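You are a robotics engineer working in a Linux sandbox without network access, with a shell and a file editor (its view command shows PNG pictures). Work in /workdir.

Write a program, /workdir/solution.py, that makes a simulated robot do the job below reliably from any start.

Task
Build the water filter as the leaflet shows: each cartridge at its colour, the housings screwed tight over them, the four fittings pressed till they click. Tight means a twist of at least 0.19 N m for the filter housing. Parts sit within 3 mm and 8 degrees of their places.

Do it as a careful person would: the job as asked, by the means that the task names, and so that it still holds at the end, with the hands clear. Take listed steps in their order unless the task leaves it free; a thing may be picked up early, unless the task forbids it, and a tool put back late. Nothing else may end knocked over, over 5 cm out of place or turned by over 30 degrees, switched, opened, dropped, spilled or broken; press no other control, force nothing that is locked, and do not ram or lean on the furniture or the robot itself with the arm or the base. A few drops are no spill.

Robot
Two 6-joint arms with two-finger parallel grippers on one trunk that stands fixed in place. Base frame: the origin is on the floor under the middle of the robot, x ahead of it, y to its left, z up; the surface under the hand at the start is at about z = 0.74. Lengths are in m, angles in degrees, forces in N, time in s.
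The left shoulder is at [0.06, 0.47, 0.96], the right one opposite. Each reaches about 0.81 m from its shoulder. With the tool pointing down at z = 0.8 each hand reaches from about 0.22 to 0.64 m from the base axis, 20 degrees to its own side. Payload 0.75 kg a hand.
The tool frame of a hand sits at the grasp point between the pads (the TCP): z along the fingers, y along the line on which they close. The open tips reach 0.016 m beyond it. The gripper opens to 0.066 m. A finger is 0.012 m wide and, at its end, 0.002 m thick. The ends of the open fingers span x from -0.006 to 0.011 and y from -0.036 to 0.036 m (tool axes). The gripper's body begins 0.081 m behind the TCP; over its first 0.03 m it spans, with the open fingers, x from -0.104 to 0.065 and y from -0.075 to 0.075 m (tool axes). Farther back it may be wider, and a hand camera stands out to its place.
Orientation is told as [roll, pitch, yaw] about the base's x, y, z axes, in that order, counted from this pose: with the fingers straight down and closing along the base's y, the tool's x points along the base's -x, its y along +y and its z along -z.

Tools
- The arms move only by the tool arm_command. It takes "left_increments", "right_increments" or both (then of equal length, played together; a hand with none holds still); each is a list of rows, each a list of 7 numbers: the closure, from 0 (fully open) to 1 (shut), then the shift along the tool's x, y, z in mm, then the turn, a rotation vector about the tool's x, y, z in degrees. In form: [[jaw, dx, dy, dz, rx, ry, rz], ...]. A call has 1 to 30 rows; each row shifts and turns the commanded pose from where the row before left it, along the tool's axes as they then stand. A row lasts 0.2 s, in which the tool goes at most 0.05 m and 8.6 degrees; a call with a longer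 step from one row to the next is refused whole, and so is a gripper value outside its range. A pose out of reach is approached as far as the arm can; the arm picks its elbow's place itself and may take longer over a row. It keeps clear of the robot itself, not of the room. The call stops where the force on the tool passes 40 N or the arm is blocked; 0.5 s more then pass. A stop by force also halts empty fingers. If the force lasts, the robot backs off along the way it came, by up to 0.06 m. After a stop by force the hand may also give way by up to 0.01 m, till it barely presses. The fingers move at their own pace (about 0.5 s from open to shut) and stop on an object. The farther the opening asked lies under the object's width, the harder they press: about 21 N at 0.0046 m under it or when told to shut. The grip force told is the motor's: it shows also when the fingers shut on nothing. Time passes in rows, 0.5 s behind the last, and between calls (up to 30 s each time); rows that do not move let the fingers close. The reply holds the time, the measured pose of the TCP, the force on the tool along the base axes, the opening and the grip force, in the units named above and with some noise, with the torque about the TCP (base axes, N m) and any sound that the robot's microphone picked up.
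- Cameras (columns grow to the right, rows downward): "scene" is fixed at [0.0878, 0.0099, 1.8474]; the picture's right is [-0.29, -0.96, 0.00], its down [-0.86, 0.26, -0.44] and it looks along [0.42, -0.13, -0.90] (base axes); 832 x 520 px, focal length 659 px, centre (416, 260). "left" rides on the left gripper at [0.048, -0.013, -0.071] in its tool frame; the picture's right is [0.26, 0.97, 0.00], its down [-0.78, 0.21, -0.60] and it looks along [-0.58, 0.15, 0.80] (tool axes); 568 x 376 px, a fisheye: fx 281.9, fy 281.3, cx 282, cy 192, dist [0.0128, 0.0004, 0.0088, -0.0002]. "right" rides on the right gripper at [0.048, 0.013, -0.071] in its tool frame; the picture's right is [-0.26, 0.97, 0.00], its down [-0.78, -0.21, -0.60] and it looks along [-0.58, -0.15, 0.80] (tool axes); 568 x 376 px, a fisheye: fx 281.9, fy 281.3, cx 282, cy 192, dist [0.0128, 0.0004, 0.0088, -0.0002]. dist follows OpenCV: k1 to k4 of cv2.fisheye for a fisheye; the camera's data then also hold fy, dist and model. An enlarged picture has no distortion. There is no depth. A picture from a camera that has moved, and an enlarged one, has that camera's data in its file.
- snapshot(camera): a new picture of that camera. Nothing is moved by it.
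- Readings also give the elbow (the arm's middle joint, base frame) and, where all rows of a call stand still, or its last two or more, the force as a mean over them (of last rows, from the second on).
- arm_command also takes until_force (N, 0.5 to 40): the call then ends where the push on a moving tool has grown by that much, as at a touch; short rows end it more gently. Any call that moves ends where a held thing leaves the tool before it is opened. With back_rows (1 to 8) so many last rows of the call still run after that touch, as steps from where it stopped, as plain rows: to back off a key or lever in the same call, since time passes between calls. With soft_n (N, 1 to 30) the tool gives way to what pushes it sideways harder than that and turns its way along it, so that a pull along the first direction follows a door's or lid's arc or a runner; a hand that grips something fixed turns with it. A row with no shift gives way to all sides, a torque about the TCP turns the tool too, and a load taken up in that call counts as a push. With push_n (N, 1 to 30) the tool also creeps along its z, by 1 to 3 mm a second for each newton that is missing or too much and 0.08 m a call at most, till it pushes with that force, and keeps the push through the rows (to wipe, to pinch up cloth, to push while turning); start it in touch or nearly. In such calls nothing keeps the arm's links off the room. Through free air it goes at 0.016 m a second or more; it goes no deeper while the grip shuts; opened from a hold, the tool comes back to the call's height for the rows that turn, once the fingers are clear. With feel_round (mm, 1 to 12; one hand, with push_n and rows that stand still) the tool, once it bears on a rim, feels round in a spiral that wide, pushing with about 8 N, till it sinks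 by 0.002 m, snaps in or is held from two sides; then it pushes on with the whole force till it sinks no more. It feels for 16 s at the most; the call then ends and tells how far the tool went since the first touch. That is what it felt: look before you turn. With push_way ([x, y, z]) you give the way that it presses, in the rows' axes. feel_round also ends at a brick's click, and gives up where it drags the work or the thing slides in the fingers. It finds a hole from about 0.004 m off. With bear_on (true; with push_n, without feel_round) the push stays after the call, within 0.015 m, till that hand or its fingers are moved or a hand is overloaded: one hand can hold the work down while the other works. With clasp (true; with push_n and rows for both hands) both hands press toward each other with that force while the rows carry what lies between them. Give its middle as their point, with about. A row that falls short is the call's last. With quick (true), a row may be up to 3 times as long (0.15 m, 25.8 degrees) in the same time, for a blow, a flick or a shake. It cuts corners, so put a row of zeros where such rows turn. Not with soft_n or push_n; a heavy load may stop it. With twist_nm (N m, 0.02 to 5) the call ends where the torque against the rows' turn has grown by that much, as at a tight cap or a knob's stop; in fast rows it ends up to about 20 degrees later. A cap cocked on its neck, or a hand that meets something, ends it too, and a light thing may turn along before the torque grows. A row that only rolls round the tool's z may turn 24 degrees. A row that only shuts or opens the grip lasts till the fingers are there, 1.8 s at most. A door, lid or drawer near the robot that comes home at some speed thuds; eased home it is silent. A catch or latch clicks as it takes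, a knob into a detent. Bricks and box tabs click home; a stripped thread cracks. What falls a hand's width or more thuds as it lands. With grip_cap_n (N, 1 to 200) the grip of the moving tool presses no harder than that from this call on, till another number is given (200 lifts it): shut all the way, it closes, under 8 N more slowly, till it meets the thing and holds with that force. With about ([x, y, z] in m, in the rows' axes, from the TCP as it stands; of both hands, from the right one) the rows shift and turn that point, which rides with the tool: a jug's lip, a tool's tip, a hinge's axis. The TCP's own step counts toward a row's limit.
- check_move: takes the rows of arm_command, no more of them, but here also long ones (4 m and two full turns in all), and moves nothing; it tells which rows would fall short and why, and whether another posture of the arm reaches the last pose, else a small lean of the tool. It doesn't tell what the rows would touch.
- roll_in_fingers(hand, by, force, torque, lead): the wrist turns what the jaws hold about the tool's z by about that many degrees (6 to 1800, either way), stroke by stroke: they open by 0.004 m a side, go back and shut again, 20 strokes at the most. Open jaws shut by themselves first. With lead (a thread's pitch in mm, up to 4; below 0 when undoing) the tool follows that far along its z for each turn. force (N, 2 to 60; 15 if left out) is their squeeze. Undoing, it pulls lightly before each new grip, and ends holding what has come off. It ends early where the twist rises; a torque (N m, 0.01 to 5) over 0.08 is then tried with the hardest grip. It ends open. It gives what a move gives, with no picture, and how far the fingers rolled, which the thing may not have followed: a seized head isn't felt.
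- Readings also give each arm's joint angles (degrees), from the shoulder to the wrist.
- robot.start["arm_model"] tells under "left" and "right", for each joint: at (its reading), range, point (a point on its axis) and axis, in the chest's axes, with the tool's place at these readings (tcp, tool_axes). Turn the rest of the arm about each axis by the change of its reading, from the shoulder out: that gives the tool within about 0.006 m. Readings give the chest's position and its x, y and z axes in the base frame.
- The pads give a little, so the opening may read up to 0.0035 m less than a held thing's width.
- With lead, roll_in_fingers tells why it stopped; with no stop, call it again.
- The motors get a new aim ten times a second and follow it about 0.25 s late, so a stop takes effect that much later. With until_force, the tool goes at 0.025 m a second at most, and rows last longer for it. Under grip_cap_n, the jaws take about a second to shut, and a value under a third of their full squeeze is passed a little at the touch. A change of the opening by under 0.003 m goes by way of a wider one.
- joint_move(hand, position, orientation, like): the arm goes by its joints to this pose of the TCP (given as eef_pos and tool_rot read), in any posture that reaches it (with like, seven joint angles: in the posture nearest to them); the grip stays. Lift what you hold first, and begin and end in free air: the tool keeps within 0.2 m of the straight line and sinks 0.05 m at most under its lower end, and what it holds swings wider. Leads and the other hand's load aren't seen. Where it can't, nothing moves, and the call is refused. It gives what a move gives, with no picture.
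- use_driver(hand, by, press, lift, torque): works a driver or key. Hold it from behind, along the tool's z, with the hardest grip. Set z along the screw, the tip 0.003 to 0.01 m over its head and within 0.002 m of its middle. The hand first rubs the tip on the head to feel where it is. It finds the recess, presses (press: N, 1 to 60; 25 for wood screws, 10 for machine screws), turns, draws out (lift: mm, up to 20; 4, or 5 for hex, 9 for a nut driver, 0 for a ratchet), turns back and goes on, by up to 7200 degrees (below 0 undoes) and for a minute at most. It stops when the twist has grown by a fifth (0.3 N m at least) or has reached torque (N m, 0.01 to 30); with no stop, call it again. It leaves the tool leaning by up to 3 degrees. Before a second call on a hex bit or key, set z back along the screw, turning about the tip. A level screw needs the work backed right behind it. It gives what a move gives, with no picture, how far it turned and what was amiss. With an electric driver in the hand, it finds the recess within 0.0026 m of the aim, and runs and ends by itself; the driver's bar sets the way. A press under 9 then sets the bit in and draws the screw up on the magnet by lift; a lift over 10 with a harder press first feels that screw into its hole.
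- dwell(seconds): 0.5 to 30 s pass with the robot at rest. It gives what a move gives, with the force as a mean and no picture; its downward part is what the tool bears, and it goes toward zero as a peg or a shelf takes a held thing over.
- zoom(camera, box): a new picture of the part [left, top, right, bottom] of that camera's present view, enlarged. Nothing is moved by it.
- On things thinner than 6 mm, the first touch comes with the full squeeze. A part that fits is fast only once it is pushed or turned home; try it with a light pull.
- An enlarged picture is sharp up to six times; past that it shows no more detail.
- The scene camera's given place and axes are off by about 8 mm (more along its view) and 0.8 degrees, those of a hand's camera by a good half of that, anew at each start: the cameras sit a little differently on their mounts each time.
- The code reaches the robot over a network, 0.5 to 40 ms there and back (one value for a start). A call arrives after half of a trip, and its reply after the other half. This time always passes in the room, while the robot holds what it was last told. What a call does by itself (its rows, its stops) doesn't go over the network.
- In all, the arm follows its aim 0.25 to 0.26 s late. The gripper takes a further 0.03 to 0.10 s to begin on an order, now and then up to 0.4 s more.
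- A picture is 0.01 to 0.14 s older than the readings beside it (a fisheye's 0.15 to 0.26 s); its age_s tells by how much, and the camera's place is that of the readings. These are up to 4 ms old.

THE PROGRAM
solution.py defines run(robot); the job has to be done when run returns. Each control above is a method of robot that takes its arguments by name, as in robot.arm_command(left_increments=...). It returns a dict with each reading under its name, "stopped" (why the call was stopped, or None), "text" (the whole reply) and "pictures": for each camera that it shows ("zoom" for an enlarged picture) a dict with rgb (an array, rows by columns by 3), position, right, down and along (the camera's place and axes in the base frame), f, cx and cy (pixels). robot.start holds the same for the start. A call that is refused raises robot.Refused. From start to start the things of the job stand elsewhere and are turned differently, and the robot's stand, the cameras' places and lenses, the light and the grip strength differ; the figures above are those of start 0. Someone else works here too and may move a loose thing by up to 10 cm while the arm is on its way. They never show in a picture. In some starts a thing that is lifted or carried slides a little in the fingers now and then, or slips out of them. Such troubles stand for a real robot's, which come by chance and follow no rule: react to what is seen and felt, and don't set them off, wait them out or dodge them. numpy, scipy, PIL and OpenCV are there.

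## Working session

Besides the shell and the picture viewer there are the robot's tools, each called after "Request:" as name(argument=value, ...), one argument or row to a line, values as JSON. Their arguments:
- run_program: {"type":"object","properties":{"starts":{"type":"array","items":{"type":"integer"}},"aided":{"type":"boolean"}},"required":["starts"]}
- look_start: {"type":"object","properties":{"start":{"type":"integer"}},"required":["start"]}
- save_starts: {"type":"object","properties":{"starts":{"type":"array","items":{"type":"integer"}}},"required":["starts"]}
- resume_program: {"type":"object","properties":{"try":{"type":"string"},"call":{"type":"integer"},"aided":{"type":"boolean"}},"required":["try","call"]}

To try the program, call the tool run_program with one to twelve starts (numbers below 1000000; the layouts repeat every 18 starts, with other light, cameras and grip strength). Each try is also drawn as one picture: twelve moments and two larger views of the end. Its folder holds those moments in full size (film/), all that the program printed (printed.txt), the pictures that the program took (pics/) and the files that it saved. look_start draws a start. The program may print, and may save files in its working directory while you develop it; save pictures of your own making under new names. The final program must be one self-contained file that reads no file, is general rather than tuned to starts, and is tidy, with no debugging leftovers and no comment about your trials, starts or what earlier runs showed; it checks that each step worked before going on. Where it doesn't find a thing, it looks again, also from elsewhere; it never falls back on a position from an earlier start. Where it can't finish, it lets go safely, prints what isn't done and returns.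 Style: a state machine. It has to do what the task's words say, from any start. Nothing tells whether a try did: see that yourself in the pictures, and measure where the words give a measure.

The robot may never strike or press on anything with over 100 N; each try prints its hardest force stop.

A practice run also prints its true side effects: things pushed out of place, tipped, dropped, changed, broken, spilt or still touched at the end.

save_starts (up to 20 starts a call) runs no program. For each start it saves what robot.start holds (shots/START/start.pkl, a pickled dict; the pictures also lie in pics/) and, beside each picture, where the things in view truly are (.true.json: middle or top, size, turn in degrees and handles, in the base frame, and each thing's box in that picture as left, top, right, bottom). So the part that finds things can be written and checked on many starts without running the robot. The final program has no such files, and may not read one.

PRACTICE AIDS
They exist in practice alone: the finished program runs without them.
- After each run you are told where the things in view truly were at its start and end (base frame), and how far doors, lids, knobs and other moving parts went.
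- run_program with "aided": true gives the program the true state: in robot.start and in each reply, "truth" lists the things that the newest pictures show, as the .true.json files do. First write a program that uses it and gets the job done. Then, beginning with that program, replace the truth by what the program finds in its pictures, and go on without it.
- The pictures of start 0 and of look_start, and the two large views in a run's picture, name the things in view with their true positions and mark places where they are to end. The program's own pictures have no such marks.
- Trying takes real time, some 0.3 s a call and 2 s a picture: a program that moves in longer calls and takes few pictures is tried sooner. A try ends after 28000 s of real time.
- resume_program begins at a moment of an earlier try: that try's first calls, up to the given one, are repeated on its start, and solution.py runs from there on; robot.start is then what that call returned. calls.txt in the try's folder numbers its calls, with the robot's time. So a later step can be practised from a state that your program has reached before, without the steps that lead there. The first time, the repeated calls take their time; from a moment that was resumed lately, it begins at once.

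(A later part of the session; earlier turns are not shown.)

```bash
cd /workdir; cat src/c_vision.py; cat dev/dbg.py; cat build.py; cat dev/ck.py dev/ed.py dev/show.sh
```

```text
# ------------------------------------------------------------------------------------ vision

class View:
    """A picture without distortion, and the camera that took it."""

    def __init__(self, picture, camera):
        self.rgb, self.camera = picture["rgb"], camera
        self.focal, self.centre = picture["f"], np.array([picture["cx"], picture["cy"]])
        self.size = np.array(self.rgb.shape[1::-1])
        self.smooth = cv2.GaussianBlur(self.rgb.astype(np.float32), (0, 0), 0.7) + 25
        self.blank = cv2.dilate(cv2.erode(np.uint8(self.rgb.max(2) == 0), np.ones((3, 3))), np.ones((13, 13))) > 0
        self.fields, self.sweeps = {}, {}
        self.pose = camera.pose

    @property
    def eye(self):
        return self.pose[:3, 3]

    def project(self, points):
        local = (points - self.eye) @ self.pose[:3, :3]
        return local[..., :2] / np.maximum(local[..., 2:], 1e-3) * self.focal + self.centre

    def rays(self, pixels):
        flat = (np.asarray(pixels) - self.centre) / self.focal
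        return np.concatenate([flat, np.ones_like(flat[..., :1])], -1) @ self.pose[:3, :3].T

    def on_level(self, pixels, height):
        rays = self.rays(pixels)
        return self.eye + rays * ((height - self.eye[2]) / rays[..., 2])[..., None]

    def contains(self, pixels, border=3):
        x, y = np.moveaxis(np.clip(pixels, 0, self.size - 1).astype(int), -1, 0)
        return np.all((pixels >= border) & (pixels < self.size - border), -1) & ~self.blank[y, x]

    def pixel_size(self, point):
        return max((point - self.eye) @ self.pose[:3, 2], 0.03) / self.focal

    def sample(self, image, pixels):
        pixels = pixels.astype(np.float32)
        return cv2.remap(image, pixels[..., 0], pixels[..., 1], cv2.INTER_LINEAR, borderMode=cv2.BORDER_REPLICATE)

    def colours(self, pixels):
        """Brightness, redness and blueness at the pixels, as logarithms against the camera's white."""
        x, y = np.moveaxis(np.clip(pixels, 0, self.size - 1).astype(int), -1, 0)
        red, green, blue = np.moveaxis(np.log((self.smooth[y, x] - 25) / self.camera.white + 0.05), -1, 0)
        return np.stack([(red + green + blue) / 3, red - green, blue - green], -1)

    def edge_field(self, blur):
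        """Thin edges as doubled-angle vectors, spread so that a line scores 1 on itself."""
        if None not in self.fields:
            gx, gy = (cv2.Sobel(self.smooth, cv2.CV_32F, *order, scale=1 / 8) for order in ((1, 0), (0, 1)))
            cos2, sin2 = np.mean(gx * gx - gy * gy, 2), np.mean(2 * gx * gy, 2)
            contrast = np.sqrt(np.mean((gx * gx + gy * gy) / self.smooth ** 2, 2))
            power = np.hypot(cos2, sin2) + 1e-12
            angle = np.arctan2(sin2, cos2) / 2
            x, y = np.meshgrid(*(np.arange(n, dtype=np.float32) for n in self.size))
            ahead, behind = (cv2.remap(power, x + k * np.cos(angle), y + k * np.sin(angle), cv2.INTER_LINEAR) for k in (1, -1))
            weight = np.clip((contrast - 0.008) / 0.022, 0, 1) * (power >= ahead) * (power >= behind)
            self.fields[None] = np.dstack([cos2, sin2]) * (weight / power)[..., None]
        if blur not in self.fields:
            field = cv2.GaussianBlur(self.fields[None], (0, 0), blur) * np.float32(2.5 * blur)
            self.fields[blur] = field / np.maximum(norm(field), 1)[..., None]
        return self.fields[blur]

    def is_busy(self, points, radius):
        """Whether the picture has edges within this distance of each point."""
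        self.edge_field(1.5)
        width = 2 * int(radius / self.pixel_size(np.median(points, axis=0))) + 5
        amount = cv2.blur(norm(self.fields[None]), (width, width)) * width
        x, y = self.project(points).astype(int).T
        return amount[y, x] > 0.9


def camera_pose(picture):
    axes = np.column_stack([picture["right"], picture["down"], picture["along"]])
    return frame(Rotation.from_matrix(axes).as_matrix(), picture["position"])


@dataclass
class Match:
    pose: np.ndarray
    support: float      # share of the visible edge points that lie on an edge of the picture
    count: int          # visible edge points
    strain: float       # how far the pose lies from the guess, in standard deviations
    information: np.ndarray

    @property
    def merit(self):
        return self.support - 0.003 * self.strain ** 2


def spread(across, height=None, tilt=0.0, yaw=None):
    """Columns that span the uncertainty of a pose, as twists."""
    return np.diag([across, across, across if height is None else height, tilt, tilt, tilt if yaw is None else yaw])


class Fitter:
    """Fits the pose of a rigid group of shapes to the edges of one picture."""

    def __init__(self, view, members, pivot, hiders=(), roughness=0.15 * MM):
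        self.view, self.members, self.pivot = view, members, np.asarray(pivot)
        self.hiders, self.roughness = hiders, roughness

    def outline(self, pose, step=5.0, border=3):
        """The edges that the camera sees; with no border, also those outside the picture."""
        view = self.view
        spacing = step * view.pixel_size(apply(pose, self.pivot))
        placed = [(shape, pose @ at) for shape, at in self.members]
        parts = []
        for i, (shape, at) in enumerate(placed):
            points, tangents, tones = shape.edges(apply(inverse(at), view.eye), spacing)
            points, tangents = apply(at, points), tangents @ at[:3, :3].T
            keep = (points - view.eye) @ view.pose[:3, 2] > 0.015
            if border is not None:
                keep &= view.contains(view.project(points), border)
            for other, where, grow in [(*m, 0.5 * MM) for m in placed[:i] + placed[i + 1:]] + list(self.hiders):
                back = inverse(where)
                keep[keep] = ~other.hides(apply(back, view.eye), apply(back, points[keep]), grow)
            parts.append((points[keep], tangents[keep], tones[keep]))
        return [np.concatenate(column) for column in zip(*parts)]

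    def directions(self, points, tangents):
        pixels = self.view.project(points)
        return pixels, unit(self.view.project(points + tangents * 1e-4) - pixels)

    def scores(self, points, tangents, twists, pivot, blur):
        """How well the outline lies on edges of the picture after each of these twists."""
        view = self.view
        turns, to_camera = rot(twists[:, 3:]), view.pose[:3, :3]
        axes = (turns.transpose(0, 2, 1) @ to_camera).astype(np.float32)
        offset = ((pivot + twists[:, :3] - view.eye) @ to_camera).astype(np.float32)
        local = (points - pivot).astype(np.float32) @ axes + offset[:, None]
        flat = local[..., :2] / np.maximum(local[..., 2:], np.float32(0.01))
        along = tangents.astype(np.float32) @ axes
        dx, dy = (along[..., k] - flat[..., k] * along[..., 2] for k in (0, 1))
        pixels = flat * np.float32(view.focal) + view.centre.astype(np.float32)
        field = cv2.remap(view.edge_field(blur), pixels[..., 0], pixels[..., 1], cv2.INTER_NEAREST)
        return np.mean((field[..., 0] * (dy * dy - dx * dx) - field[..., 1] * 2 * dx * dy) / (dx * dx + dy * dy + 1e-9), 1)

    def slide(self, pose, places, turns, step):
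        """The best poses among those with the pivot at these places and turned by these angles."""
        view, pivot, found = self.view, apply(pose, self.pivot), []
        points, tangents, _ = self.outline(pose, 3.0, None)
        chosen = np.linspace(0, len(points) - 1, min(len(points), 72)).astype(int)
        field = view.edge_field(float(np.clip(2 ** np.round(np.log2(0.55 * step / view.pixel_size(pivot))), 1, 16)))
        offsets = (view.project(places) - view.project(pivot)).astype(np.float32)
        for turn in turns:
            pixels, along = self.directions((points[chosen] - pivot) @ rot_z(turn).T + pivot, tangents[chosen] @ rot_z(turn).T)
            weights = np.column_stack([along[:, 1] ** 2 - along[:, 0] ** 2, -2 * along[:, 0] * along[:, 1]]) / len(chosen)
            values = cv2.remap(field, offsets[:, None] + pixels.astype(np.float32), None, cv2.INTER_NEAREST)
            scores = values.reshape(len(places), -1) @ weights.ravel().astype(np.float32)
            for _ in range(3):
                best = scores.argmax()
                found.append((scores[best], turn, places[best]))
                scores[norm(places - places[best]) < 3 * step] = -1
        found.sort(key=lambda entry: -entry[0])
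        return [(score, frame(rot_z(turn), place) @ shift(-pivot) @ pose) for score, turn, place in found[:8]]

    def search(self, guess, doubt, effort, keep):
        """The likeliest poses within the doubt about the guess, by a shrinking random search."""
        points, tangents, _ = self.outline(guess)
        if len(points) < 12:
            return []
        chosen = np.linspace(0, len(points) - 1, min(len(points), 120)).astype(int)
        points, tangents = points[chosen], tangents[chosen]
        pivot = apply(guess, self.pivot)
        random = np.random.default_rng(1)
        steps = random.standard_normal((int(3000 * effort), doubt.shape[1])) * 1.2
        steps[0] = 0
        slopes = (self.slopes(points, self.directions(points, tangents)[1], pivot) @ doubt)
        values, vectors = np.linalg.eigh(slopes.T @ slopes / len(points))
        pixels = np.sqrt(np.maximum(values, 1e-9))
        blurs = [blur for blur in (12, 6, 3) if blur < pixels.max() * 0.6] + [1.5]
        for blur in blurs:
            for _ in range(2):
                merit = self.scores(points, tangents, steps @ doubt.T, pivot, blur) - 0.004 * np.sum(steps ** 2, 1)
                order = np.argsort(-merit)
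                best = self.distinct(steps[order[:400]], vectors * pixels, blur, 24)
                stride = vectors * np.minimum(blur * 0.7 / pixels, 0.7)
                steps = np.vstack([best, np.repeat(best, 36, 0) + random.standard_normal((36 * len(best), len(pixels))) @ stride.T])
        return [moved(guess, doubt @ step, pivot) for step in self.distinct(best, vectors * pixels, 3.0, keep)]

    @staticmethod
    def distinct(steps, metric, apart, count):
        places, kept = steps @ metric, []
        free = np.ones(len(steps), bool)
        while free.any() and len(kept) < count:
            kept.append(np.argmax(free))
            free &= norm(places - places[kept[-1]]) > apart
        return steps[kept]

    def slopes(self, points, along, pivot):
        """Pixels by which each edge point moves across its edge, per unit of twist."""
        view = self.view
        local = (points - view.eye) @ view.pose[:3, :3]
        across = np.column_stack([-along[:, 1], along[:, 0]])
        rate = np.column_stack([across, -np.sum(across * local[:, :2], 1) / local[:, 2]]) * (view.focal / local[:, 2:])
        rate = rate @ view.pose[:3, :3].T
        return np.hstack([rate, np.cross(points - pivot, rate)])

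    def offsets(self, pixels, along, tones, reach):
        """For each edge point, how far across it the picture's edge lies, and how clear it is."""
        across = np.column_stack([-along[:, 1], along[:, 0]])
        steps = np.arange(-reach - 2, reach + 2.1, 0.5)
        grid = pixels[:, None] + across[:, None] * steps[:, None]
        profile = sum(self.view.sample(self.view.smooth, grid + k * along[:, None]) for k in (-1.5, 0, 1.5)) / 3
        rise = (profile[:, 4:] - profile[:, :-4]) / 2
        steep = norm(rise)
        clear = norm(rise / profile[:, 2:-2])[:, 1:-1] / np.sqrt(3)
        fits = (rise[:, 1:-1] @ np.float32([0.25, 0.25, 0.5])) * tones[:, None] <= 0
        left, middle, right = steep[:, :-2], steep[:, 1:-1], steep[:, 2:]
        peak = (middle >= left) & (middle > right) & fits & (clear > 0.01)
        merit = peak * np.minimum(clear, 0.15) ** 0.7 * np.exp(-(steps[3:-3] / (reach + 0.5)) ** 2)
        best = np.arange(len(pixels)), merit.argmax(1)
        left, middle, right, found = left[best], middle[best], right[best], merit[best] > 0
        offset = steps[3:-3][best[1]] + 0.25 * (left - right) / np.minimum(left - 2 * middle + right, -1e-9)
        return np.where(found, offset, 0), found * np.minimum(clear[best] / 0.035, 1)

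    def refine(self, start, guess, doubt, reaches=(5, 3, 2)):
        """Weighs the edges near the outline against the doubt; the outline may swell or shrink a little."""
        pivot = apply(guess, self.pivot)
        step = np.linalg.lstsq(doubt, twist_between(guess, start, pivot), rcond=None)[0]
        pose = moved(guess, doubt @ step, pivot)
        noise = max(0.45, 0.7 * self.roughness / self.view.pixel_size(pivot))
        for reach in reaches:
            points, tangents, tones = self.outline(pose)
            if len(points) < 12:
                return Match(pose, 0.0, len(points), 0.0, np.zeros((6, 6)))
            pixels, along = self.directions(points, tangents)
            reach *= max(1.0, noise / 0.7)
            offset, clear = self.offsets(pixels, along, tones, reach)
            slopes = np.column_stack([self.slopes(points, along, apply(pose, self.pivot)), np.full(len(points), 1.2 * noise)])
            rates, change = np.hstack([slopes[:, :6] @ doubt, slopes[:, 6:]]), np.zeros(len(step) + 1)
            for width in (2.0, 1.3, 0.9, 0.7):
                miss = (offset - rates @ change) / (width * reach)
                weight = clear * np.maximum(1 - miss ** 2, 0) ** 2 / noise ** 2 * min(1, 16 / len(points))
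                normal = rates.T @ (rates * weight[:, None]) + np.eye(len(change))
                change = np.linalg.solve(normal, rates.T @ (weight * offset) - np.append(step, 0))
            step = step + change[:-1]
            pose = moved(guess, doubt @ step, pivot)
        support = np.mean(clear * np.exp(-0.5 * ((offset - rates @ change) / (2 * noise)) ** 2))
        full = slopes.T @ (slopes * weight[:, None])
        information = full[:6, :6] - np.outer(full[6, :6], full[6, :6]) / (full[6, 6] + 1)
        return Match(pose, support, len(points), np.hypot(norm(step), change[-1]), information)

    def fit(self, guess, doubt, effort=1.0, keep=3):
        matches = [self.refine(start, guess, doubt) for start in self.search(guess, doubt, effort, keep)]
        if not matches:
            return Match(guess, 0.0, 0, 0.0, np.zeros((6, 6)))
        best = max(matches, key=lambda match: match.merit)
        return self.refine(best.pose, guess, doubt, (3, 2))
"""dev hooks: logging, overlays, checkpoints. Nothing here goes into the final file."""
import sys,core,pickle,time,os,traceback,builtins
from core import *
import shapefit
np.set_printoptions(precision=1,suppress=True,linewidth=220)
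S=dict(n=0,calls=0,job=None,t=0,f=None,last=None,verbose=False)
def log(*a,show=False):
    if S['f'] is None: S['f']=open('log.txt','a')
    print(f"[{S['calls']} t{S['t']:.0f}]",*a,file=S['f'],flush=True)
    if show or S['verbose']: builtins.print(f"[{S['calls']}]",*a)
core.print=lambda *a: log(*a,show=not str(a[0]).startswith('Setback'))
class Rob:
    def __init__(s,r): s._r=r; s.start=r.start; s.Refused=r.Refused
    def __getattr__(s,k):
        f=getattr(s._r,k)
        def g(**kw):
            r=f(**kw); S['calls']+=1; S['t']=r.get('time_s') or S['t']
            if r.get('truth'): S['truth']=r['truth']; pickle.dump((S['calls'],r['truth']),open('truth.pkl','ab'))
            h=[l[:170] for l in r['text'].split('\n') if not l.startswith(('time_s','left_','right_','chest','stops so','stopped')) and 'joints allow' not in l] if k not in('zoom','snapshot') else []
            if h or r.get('stopped'): log('  !!',*h,(r.get('stopped') or '')[:110])
            return r
        return g
def wrap_(cls,name,before=None,after=None):
    f=getattr(cls,name)
    def g(self,*a,**k):
        if before: before(self,*a,**k)
        r=f(self,*a,**k)
        if after: after(r,self,*a,**k)
        return r
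    g.__name__=name; setattr(cls,name,g)
def keep(r,self,*a,**k): S['last']=(self,r)
wrap_(Fitter,'refine',after=keep)
def m0(self,view,thing,*a,**k): S['last']=None; S['p0']=inverse(view.camera.pose)@thing.pose; S['c0']=view.camera.pose
def m1(r,self,view,thing,*a,**k):
    if S['last'] is None: log('    see',thing.kind.name,r); return
    F,m=S['last']; tw=twist_between(S['c0']@S['p0'],m.pose,apply(m.pose,thing.pivot)); S['n']+=1
    log(f"    see#{S['n']}",thing.kind.name,r,f'sup {m.support:.2f} n {m.count} st {m.strain:.1f}',tw[:3]/MM,tw[3:]/DEG)
    if view.camera is not self.camera or not r:
        try: cv2.imwrite(f"v{S['n']:03d}.jpg",shapefit.draw(F,m.pose,crop=False,size=568)[...,::-1],[1,80])
        except Exception as e: log('draw',e)
wrap_(World,'measure',m0,m1)
def line1(r,self,goal,*a,**k):
    t=twist_between(goal,self.pose,goal[:3,3]); log('   line z',round(goal[2,3],4),'err',t[:3]/MM,t[3:]/DEG,'F',self.reply[self.side+'_contact_force'])
wrap_(Arm,'line',after=line1)
def cmd1(r,s,aims,rest=0,**k):
    pickle.dump((S['calls'],s.side,s.aim,s.readings,S.get('prev'),rest,s.aim_known,s.reply[s.side+'_contact_force'],s.reply[s.side+'_wrist_torque'],s.held is not None,sys._getframe(2).f_code.co_name),open('cmd.pkl','ab'))
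wrap_(Arm,'command',lambda s,*a,**k:S.update(prev=(s.aim,s.readings)),cmd1)
def go1(r,self,arm,q):
    goal=arm.tool_at(q); t=twist_between(goal,arm.pose,goal[:3,3]); log('   go',arm.side,(q/DEG).round().astype(int),'err',t[:3]/MM,t[3:]/DEG)
wrap_(Skills,'go',after=go1)
wrap_(Arm,'grip',after=lambda r,s,o,**k: log('   grip',round(o,4),'gap',s.gap,s.reply[s.side+'_finger_force'],'F',s.reply[s.side+'_contact_force']))
def push1(r,s,force,*a,**k):
    th=s.held; log('   push',force,'F',s.reply[s.side+'_contact_force'],'' if th is None else (inverse(S['job'].world.base.pose)@th.pose)[:3,3]/MM)
wrap_(Arm,'push',after=push1)
wrap_(Skills,'lower',after=lambda r,s,leg,*a: log('  lower ->',round(r/MM,1),'off',(inverse(leg.stop.pose)@leg.thing.pose)[:3,3]/MM))
def seated(r,s,arm,th): log('  seated',th.kind.name,r,th.local[:3,3]/MM,'tilt %.1f yaw %.1f'%(np.degrees(np.arccos(min(th.local[2,2],1))),heading(th.local[:3,0])/DEG))
wrap_(Skills,'see_seated',after=seated)
wrap_(World,'is_there',after=lambda r,s,v,th: r is False and log('    not there',th.kind.name,round(S['last'][1].support,2),S['last'][1].count))
wrap_(Planner,'best_stroke',after=lambda r,*a: log('  stroke',r and (r.arm.side,round(r.lean/DEG),round((r.first-r.last)/DEG))))
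wrap_(Skills,'swing',after=lambda r,s,st,az,**k: log('   swing at %.0f twist %.2f'%(st.at/DEG,st.arm.twist/np.cos(st.lean)),'F',st.arm.force,'err',(apply(st.arm.pose,PINCH)-apply(s.screw_tool(st,st.at),PINCH))/MM))
wrap_(Skills,'turn',after=lambda r,s,st,*a: log('  turn %.0f+%.0f'%(S['job'].step.turned/DEG,r[0]/DEG),r[1]))
def drv(aims,*a,f=core.drive,**k):
    r=f(aims,*a,**k)
    if len(aims)>1: log('   both',r,*[(s.pose[:3,3]/MM,s.force,s.gap) for s in aims])
    return r
core.drive=drv
wrap_(Mover,'nearer',after=lambda r,*a: log('  nearer',r and (r.move.round(3).tolist(),[p.kind.name for p in r.blockers],round(r.cost,1))))
def places(r,w): log('  survey',*[f"{t.kind.name.split()[-1][:3]}{'' if t.known else '?'}({t.middle[0]*1e3:.0f},{t.middle[1]*1e3:.0f},{t.middle[2]*1e3:.0f};{np.degrees(np.arccos(np.clip(t.pose[2,2],-1,1))):.0f})" for t in w.things],'yaw %.0f'%(heading(w.base.pose[:,0])/DEG))
wrap_(World,'survey',after=places)
def desc(leg):
    a=leg.thing.pose@leg.grasp; T=leg.stop.pose@leg.grasp; s=leg.stop.support
    return f"{leg.thing.kind.name} {leg.arm.side} w{leg.width/MM:.0f} {np.degrees(np.arccos(-a[2,2])):.0f}>{np.degrees(np.arccos(-T[2,2])):.0f} {'table' if s is None else s.kind.name} c{leg.cost:.1f}"
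def save(job,state):
    W=job.world; rb=W.robot; W.robot=None; P=job.planner.grasps; job.planner.grasps=None
    for a in W.arms: a.robot=None
    class Pk(pickle.Pickler):
        def persistent_id(s,o):
            if isinstance(o,Kind): return ('k',o.name)
            if isinstance(o,np.ndarray) and o.ndim==3 and o.dtype==np.uint8: return ('z',o.shape)
    Pk(open(f"ck{S['calls']}.pkl",'wb')).dump((job,state,S['n']))
    W.robot=rb; job.planner.grasps=P
    for a in W.arms: a.robot=rb
def load(path,robot):
    kinds={k.name:k for k in vars(core).values() if isinstance(k,Kind)}
    class U(pickle.Unpickler):
        def persistent_load(s,p): return kinds[p[1]] if p[0]=='k' else np.zeros(p[1],np.uint8)
    job,state,S['n']=U(open(path,'rb')).load(); W=job.world; W.robot=robot; job.planner.grasps={k:Grasps(k) for k in GRIPS}
    for a in W.arms: a.robot=robot
    for t in W.things: t.shape=t.kind.shape
    S['calls']=int(path.split('ck')[-1][:-4]); return job,state
class Halt(BaseException): pass
def hook_states(until):
    for name in [n for n,f in vars(Job).items() if callable(f) and n in STATES]:
        def b(self,name=name):
            if until and not S.get('free') and until(self,name): raise Halt
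            log(name.upper(),desc(self.leg) if name=='pick' else self.slide.move.round(3).tolist() if name=='move_board' else ''); save(self,name)
        wrap_(Job,name,b)
STATES='look_round choose pick put screw tidy inspect move_board search set_down seat release'.split()
def main(robot,ck=None,until=None,verbose=False,then=None):
    S['verbose']=verbose; R=Rob(robot); t=time.time(); c=time.process_time(); hook_states(until)
    try:
        if ck: job,state=load(ck,R); S['job']=job; job.run(getattr(job,state))
        else: job=S['job']=Job(R); job.run(job.look_round)
    except Halt:
        S['free']=True
        try:
            if then: S['job'].run(getattr(S['job'],then))
        except Exception: log(traceback.format_exc()[-700:],show=True)
    except Exception: log(traceback.format_exc()[-700:],show=True)
    log(f"END t{S['t']:.0f} real {time.time()-t:.0f} cpu {time.process_time()-c:.0f}",''.join('x' if s.done else '.' for s in S['job'].steps),'setbacks',open('log.txt').read().count('Setback:'),show=True)
import glob,sys
src=''.join(open(f).read() for f in sorted(glob.glob('/workdir/src/*.py')))
open('/workdir/dev/core.py','w').write(src)
if len(sys.argv)>1 and sys.argv[1]=='final': open('/workdir/solution.py','w').write(src)
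import dbg,sys
from core import *
from types import SimpleNamespace as NS
np.set_printoptions(precision=3,suppress=True,linewidth=200)
def ck(path):
    job,state=dbg.load('/workdir/runs/'+path,NS(Refused=KeyError)); return job,job.world,job.planner
def why(W,P,th,top=5):
    G=P.grasps[th.kind]; print(th.kind.name,th.middle,'z',th.pose[:3,2])
    for arm in W.arms:
        w=G.way_in(th.pose[2,:3]); tools=th.pose@G.poses; reach=w&np.isfinite(P.strain(arm,tools,(0,.025))); res=[]
        for j in np.nonzero(reach)[0]:
            c,r,room=gripper_balls(opening_for(G.widths[j])); pts=place_points(tools[j:j+1],c)
            g=[(P.clearance(pts,r+room,[])[0],'table')]+[(P.clearance(pts,r+room,[(t.shape,t.pose)])[0],t.kind.name) for t in W.known(th)]+[(P.clearance(pts,r+room,[(W.clothes,np.eye(4))])[0],'cloth'),(P.clearance(pts,r+room,[(TRUNK,np.eye(4))])[0],'trunk')]
            m=min(g,key=lambda e:e[0]); res.append((float(round(m[0]/MM,1)),m[1],round(G.widths[j]/MM),round(np.degrees(np.arccos(-tools[j,2,2])))))
        print('  ',arm.side,'dist %.3f'%norm((th.middle-arm.shoulder)[:2]),'reach',reach.sum(),sorted(res)[::-1][:top])
def edit(p,*pairs):
    p='/workdir/'+p; s=open(p).read()
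    for a,b in pairs:
        assert s.count(a)==1,(p,a,s.count(a))
        s=s.replace(a,b)
    open(p,'w').write(s)
def between(p,a,b,new):
    p='/workdir/'+p; s=open(p).read(); i=s.index(a); j=s.index(b,i) if b else len(s)
    open(p,'w').write(s[:i]+new+s[j:])
# usage: show.sh RUN START [from call] [to call] [pattern]
awk -v a=${3:-0} -v b=${4:-99999} '{n=substr($1,2)+0; if(n>=a&&n<=b)print}' /workdir/runs/$1_start$2/log.txt | grep -E "${5:-PICK|Setback|MOVE_|TIDY|INSPECT|SET_DOWN|SEARCH|seated|stroke|END|heard: (pop|thud|crack)|Traceback}" | sed 's/  */ /g' | cut -c1-${W:-130}
```

```bash
cd /workdir; for s in 36 37 38 39 40 41 42 43 44 45 49 53; do awk '/stroke/{if(l)print l; l=FILENAME; sub(/.*start/,"",l); sub(/\/.*/,"",l); l=l" "$4$5$6$7":"} / turn /{split($4,a,"+"); if(a[1]+a[2]>900) l=l" "$4($5=="True"?"F":"")} END{print l}' runs/022_start$s/log.txt; done | sed "s/np.float64//g; s/'//g" | cut -c1-150; cat dev/t29.py; ls runs/022_start49/pics | head -8
```

```text
36 (right,0,320):
36 (right,0,320):
36 (right,30,140):
36 (right,30,150): 900+150 1050+36F 1086+5F 1091+5F 1096+10F
36 (right,0,315): 630+315 945+142F 1087+5F
36 (right,0,320): 640+320 960+122F 1082+10F
37 (right,0,315):
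37 (right,0,320):
37 (right,0,315):
37 (right,0,315):
37 (right,0,320):
37 (right,0,315):
37 (right,0,320): 640+320 960+124F 1084+5F
37 (right,0,320): 640+320 960+137F 1097+5F
37 (right,0,320): 640+320 960+127F 1087+5F
38 (right,22,165):
38 (right,30,110):
38 (right,30,25):
38 (right,0,320):
38 (right,30,145):
38 (right,30,80):
38 (right,0,315):
38 (right,0,320):
38 (right,30,120):
38 (right,0,320):
38 (right,0,320):
38 (right,30,145):
38 (right,0,320):
38 (right,0,320):
38 (right,22,165):
38 (right,0,320):
38 (right,0,320):
38 (right,30,140):
38 (right,22,145): 870+145 1015+70F 1085+5F 1090+5F 1095+5F
38 (right,0,320): 640+320 960+124F 1084+5F
39 (left,38,105):
39 (right,62,20):
39 None:
39 (left,38,120):
39 (right,54,30):
39 (right,62,10):
39 (left,38,145):
39 (right,38,30):
39 (right,62,25):
39 (left,22,150):
39 (right,30,55):
39 (right,54,30):
39 (left,0,320):
39 (left,30,85):
39 (right,62,35):
39 (right,38,70): 840+70 910+70 980+70 1050+39F 1089+10F 1099+5F 1104+5F
40 (right,0,320):
40 (right,0,320):
40 (right,0,320):
40 (right,0,320): 640+320 960+124F 1084+5F
40 (right,0,320): 640+320 960+127F 1087+5F
40 (right,0,320): 640+320 960+140F 1100+5F
41 (right,30,110):
41 (right,14,175):
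41 (right,0,320):
41 (right,30,135):
41 (right,0,320):
41 (right,0,315):
41 (right,22,160):
41 (right,0,320):
41 (right,0,320):
41 (right,0,320):
41 (right,0,320):
41 (right,0,315):
41 (right,0,320):
41 (right,0,320):
41 (right,0,320):
41 (right,0,320):
41 (right,0,320):
41 (right,0,315):
41 (right,0,320):
41 (right,0,320):
41 (right,0,320):
41 (right,0,320):
41 (right,0,320):
41 (right,0,320):
41 (right,0,320):
41 (right,0,320):
41 (right,0,320):
41 (right,0,320): 640+320 960+119F 1079+5F
41 (right,0,320): 640+320 960+119F 1079+5F
41 (right,0,320): 640+320 960+158F 1118+5F
42 (right,30,30):
42 (right,30,145):
42 (right,0,320):
42 (right,30,80):
42 (right,14,175):
42 (right,0,320):
42 (right,30,120):
42 (right,0,320):
42 (right,0,320):
42 (right,38,140): 840+140 980+135F 1115+5F 1120+5F 1125+5F
42 (right,0,320): 640+320 960+140F 1100+5F
42 (right,0,315): 630+315 945+135F 1080+5F
42 (right,30,130):
42 (right,0,320):
42 (right,0,315):
43 (right,38,100):
43 (right,62,30):
43 (right,62,5):
43 (right,30,110):
43 (right,30,55):
43 (right,62,15):
43 (right,30,135):
43 (right,30,90):
43 (right,54,25):
43 (right,22,150):
43 (right,30,115):
43 (right,30,45):
43 (right,14,170):
43 (right,30,135):
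43 (right,30,80):
43 (right,38,100):
43 (right,62,30):
43 (right,62,5):
43 (right,30,115):
43 (right,30,55):
43 (right,62,15):
43 (right,30,140):
43 (right,30,90):
43 (right,54,25):
43 (right,22,155):
43 (right,30,115):
43 (right,30,50):
43 (right,0,320):
43 (right,30,135):
43 (right,30,80):
43 (right,14,170):
43 (right,30,135):
43 (right,30,80):
43 (right,38,110): 880+110 990+91F 1081+15F 1096+5F 1101+5F
43 (right,38,125): 875+125 1000+48F 1048+41F 1089+5F 1094+5F 1099+5F
43 (left,30,135): 810+135 945+135F 1080+5F 1085+5F 1090+5F
44 (right,30,65):
44 (right,30,130):
44 (right,0,315):
44 (right,30,95):
44 (right,22,155):
44 (right,0,320):
44 (right,30,120):
44 (right,0,320):
44 (right,0,320):
44 (right,30,145):
44 (right,0,320):
44 (right,0,315):
44 (right,14,155):
44 (right,0,320):
44 (right,0,320):
44 (right,38,100): 900+100 1000+80F 1080+18F 1098+5F 1103+5F
44 (right,30,150): 900+134F 1034+16 1050+54F 1104+5F 1109+5F 1114+10F
44 (right,0,315): 630+315 945+239F 1184+5F
45 None:
45 (right,30,75):
45 (right,30,155):
45 (right,38,5):
45 (right,30,110):
45 (right,0,320):
45 (right,30,40):
45 (right,30,135):
45 (right,0,315):
45 (right,30,75):
45 (right,22,155):
45 (right,0,320):
45 (right,30,90):
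45 (right,14,160):
45 (right,0,320):
45 (right,38,115): 805+115 920+115 1035+52F 1087+5F 1092+15F 1107+5F
45 (right,0,320): 640+320 960+148F 1108+5F
45 (right,0,320): 640+320 960+236F 1196+5F
45 (right,30,100):
45 (right,0,320):
45 (right,0,320):
49 (right,30,20):
49 (right,30,120):
49 (right,0,320):
49 (right,30,75):
49 (right,22,140):
49 (right,0,320):
49 (right,30,105):
49 (right,0,320):
49 (right,0,320):
49 (right,30,130):
49 (right,0,320):
49 (right,0,320):
49 (right,30,155):
49 (right,0,315):
49 (right,0,320):
49 (right,30,130):
49 (right,0,320):
49 (right,0,320):
49 (right,30,155):
49 (right,0,320):
49 (right,0,320):
49 (right,30,140): 840+140 980+122F 1102+5F 1107+5F 1112+5F
49 (right,0,320): 640+320 960+140F 1100+5F
49 (right,0,320): 640+320 960+135F 1095+5F
53 (left,38,75):
53 (right,30,100):
53 (right,22,155):
53 (left,38,100):
53 (right,30,130):
53 (right,0,320):
53 (left,38,120):
53 (right,30,155):
53 (right,0,320):
53 (left,38,135):
53 (right,14,175):
53 (right,0,320):
53 (left,30,140):
53 (right,0,320):
53 (right,0,320):
53 (left,38,85): 850+85 935+85 1020+85F 1105+5F 1110+10F 1120+5F
53 (right,38,125): 875+125 1000+104F 1104+15F 1119+5F 1124+5F
53 (right,14,155): 775+155 930+155 1085+13F 1098+5F 1103+10F
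from ck import *
import builtins,sys,glob
p=builtins.print
dbg.Grasps=lambda k:None
for s in (36,37,38,39,40,41,42,43,44,45,49,53):
    cks=sorted(int(f.split('ck')[-1][:-4]) for f in glob.glob(f'/workdir/runs/022_start{s}/ck*.pkl'))
    out=[]
    for k in (cks[1],cks[-1]):
        job,state=dbg.load(f'/workdir/runs/022_start{s}/ck{k}.pkl',NS(Refused=KeyError)); W=job.world
        if k==cks[1]: B=inverse(W.board.pose)
        L=apply(B,W.clothes.points).reshape(-1,30,3)/MM
        out.append(' '.join(f"[x{l[:,0].min():.0f}..{l[:,0].max():.0f} y{l[:,1].min():.0f}..{l[:,1].max():.0f}]" for l in L))
    p(s,out[0],'' if out[0]==out[1] else '\n   -> '+out[1])
000_left.json
000_left.png
000_right.json
000_right.png
000_scene.json
000_scene.png
007_zoom.json
007_zoom.png
```

```bash
cd /workdir; cat > dev/t30.py <<'E'
import numpy as np,cv2
ims=[cv2.imread(f'/workdir/runs/022_start{s}/pics/000_scene.png') for s in (42,49,40,53)]
cv2.imwrite('/workdir/pics/a.png',np.vstack([np.hstack(ims[:2]),np.hstack(ims[2:])])[::1,::1])
E
python3 dev/t30.py; ls runs/022_start49/pics | wc -l; ls shots | tr '\n' ' '
```

```text
396
0 1 10 11 12 13 14 15 16 17 2 3 4 5 6 7 8 9 
```

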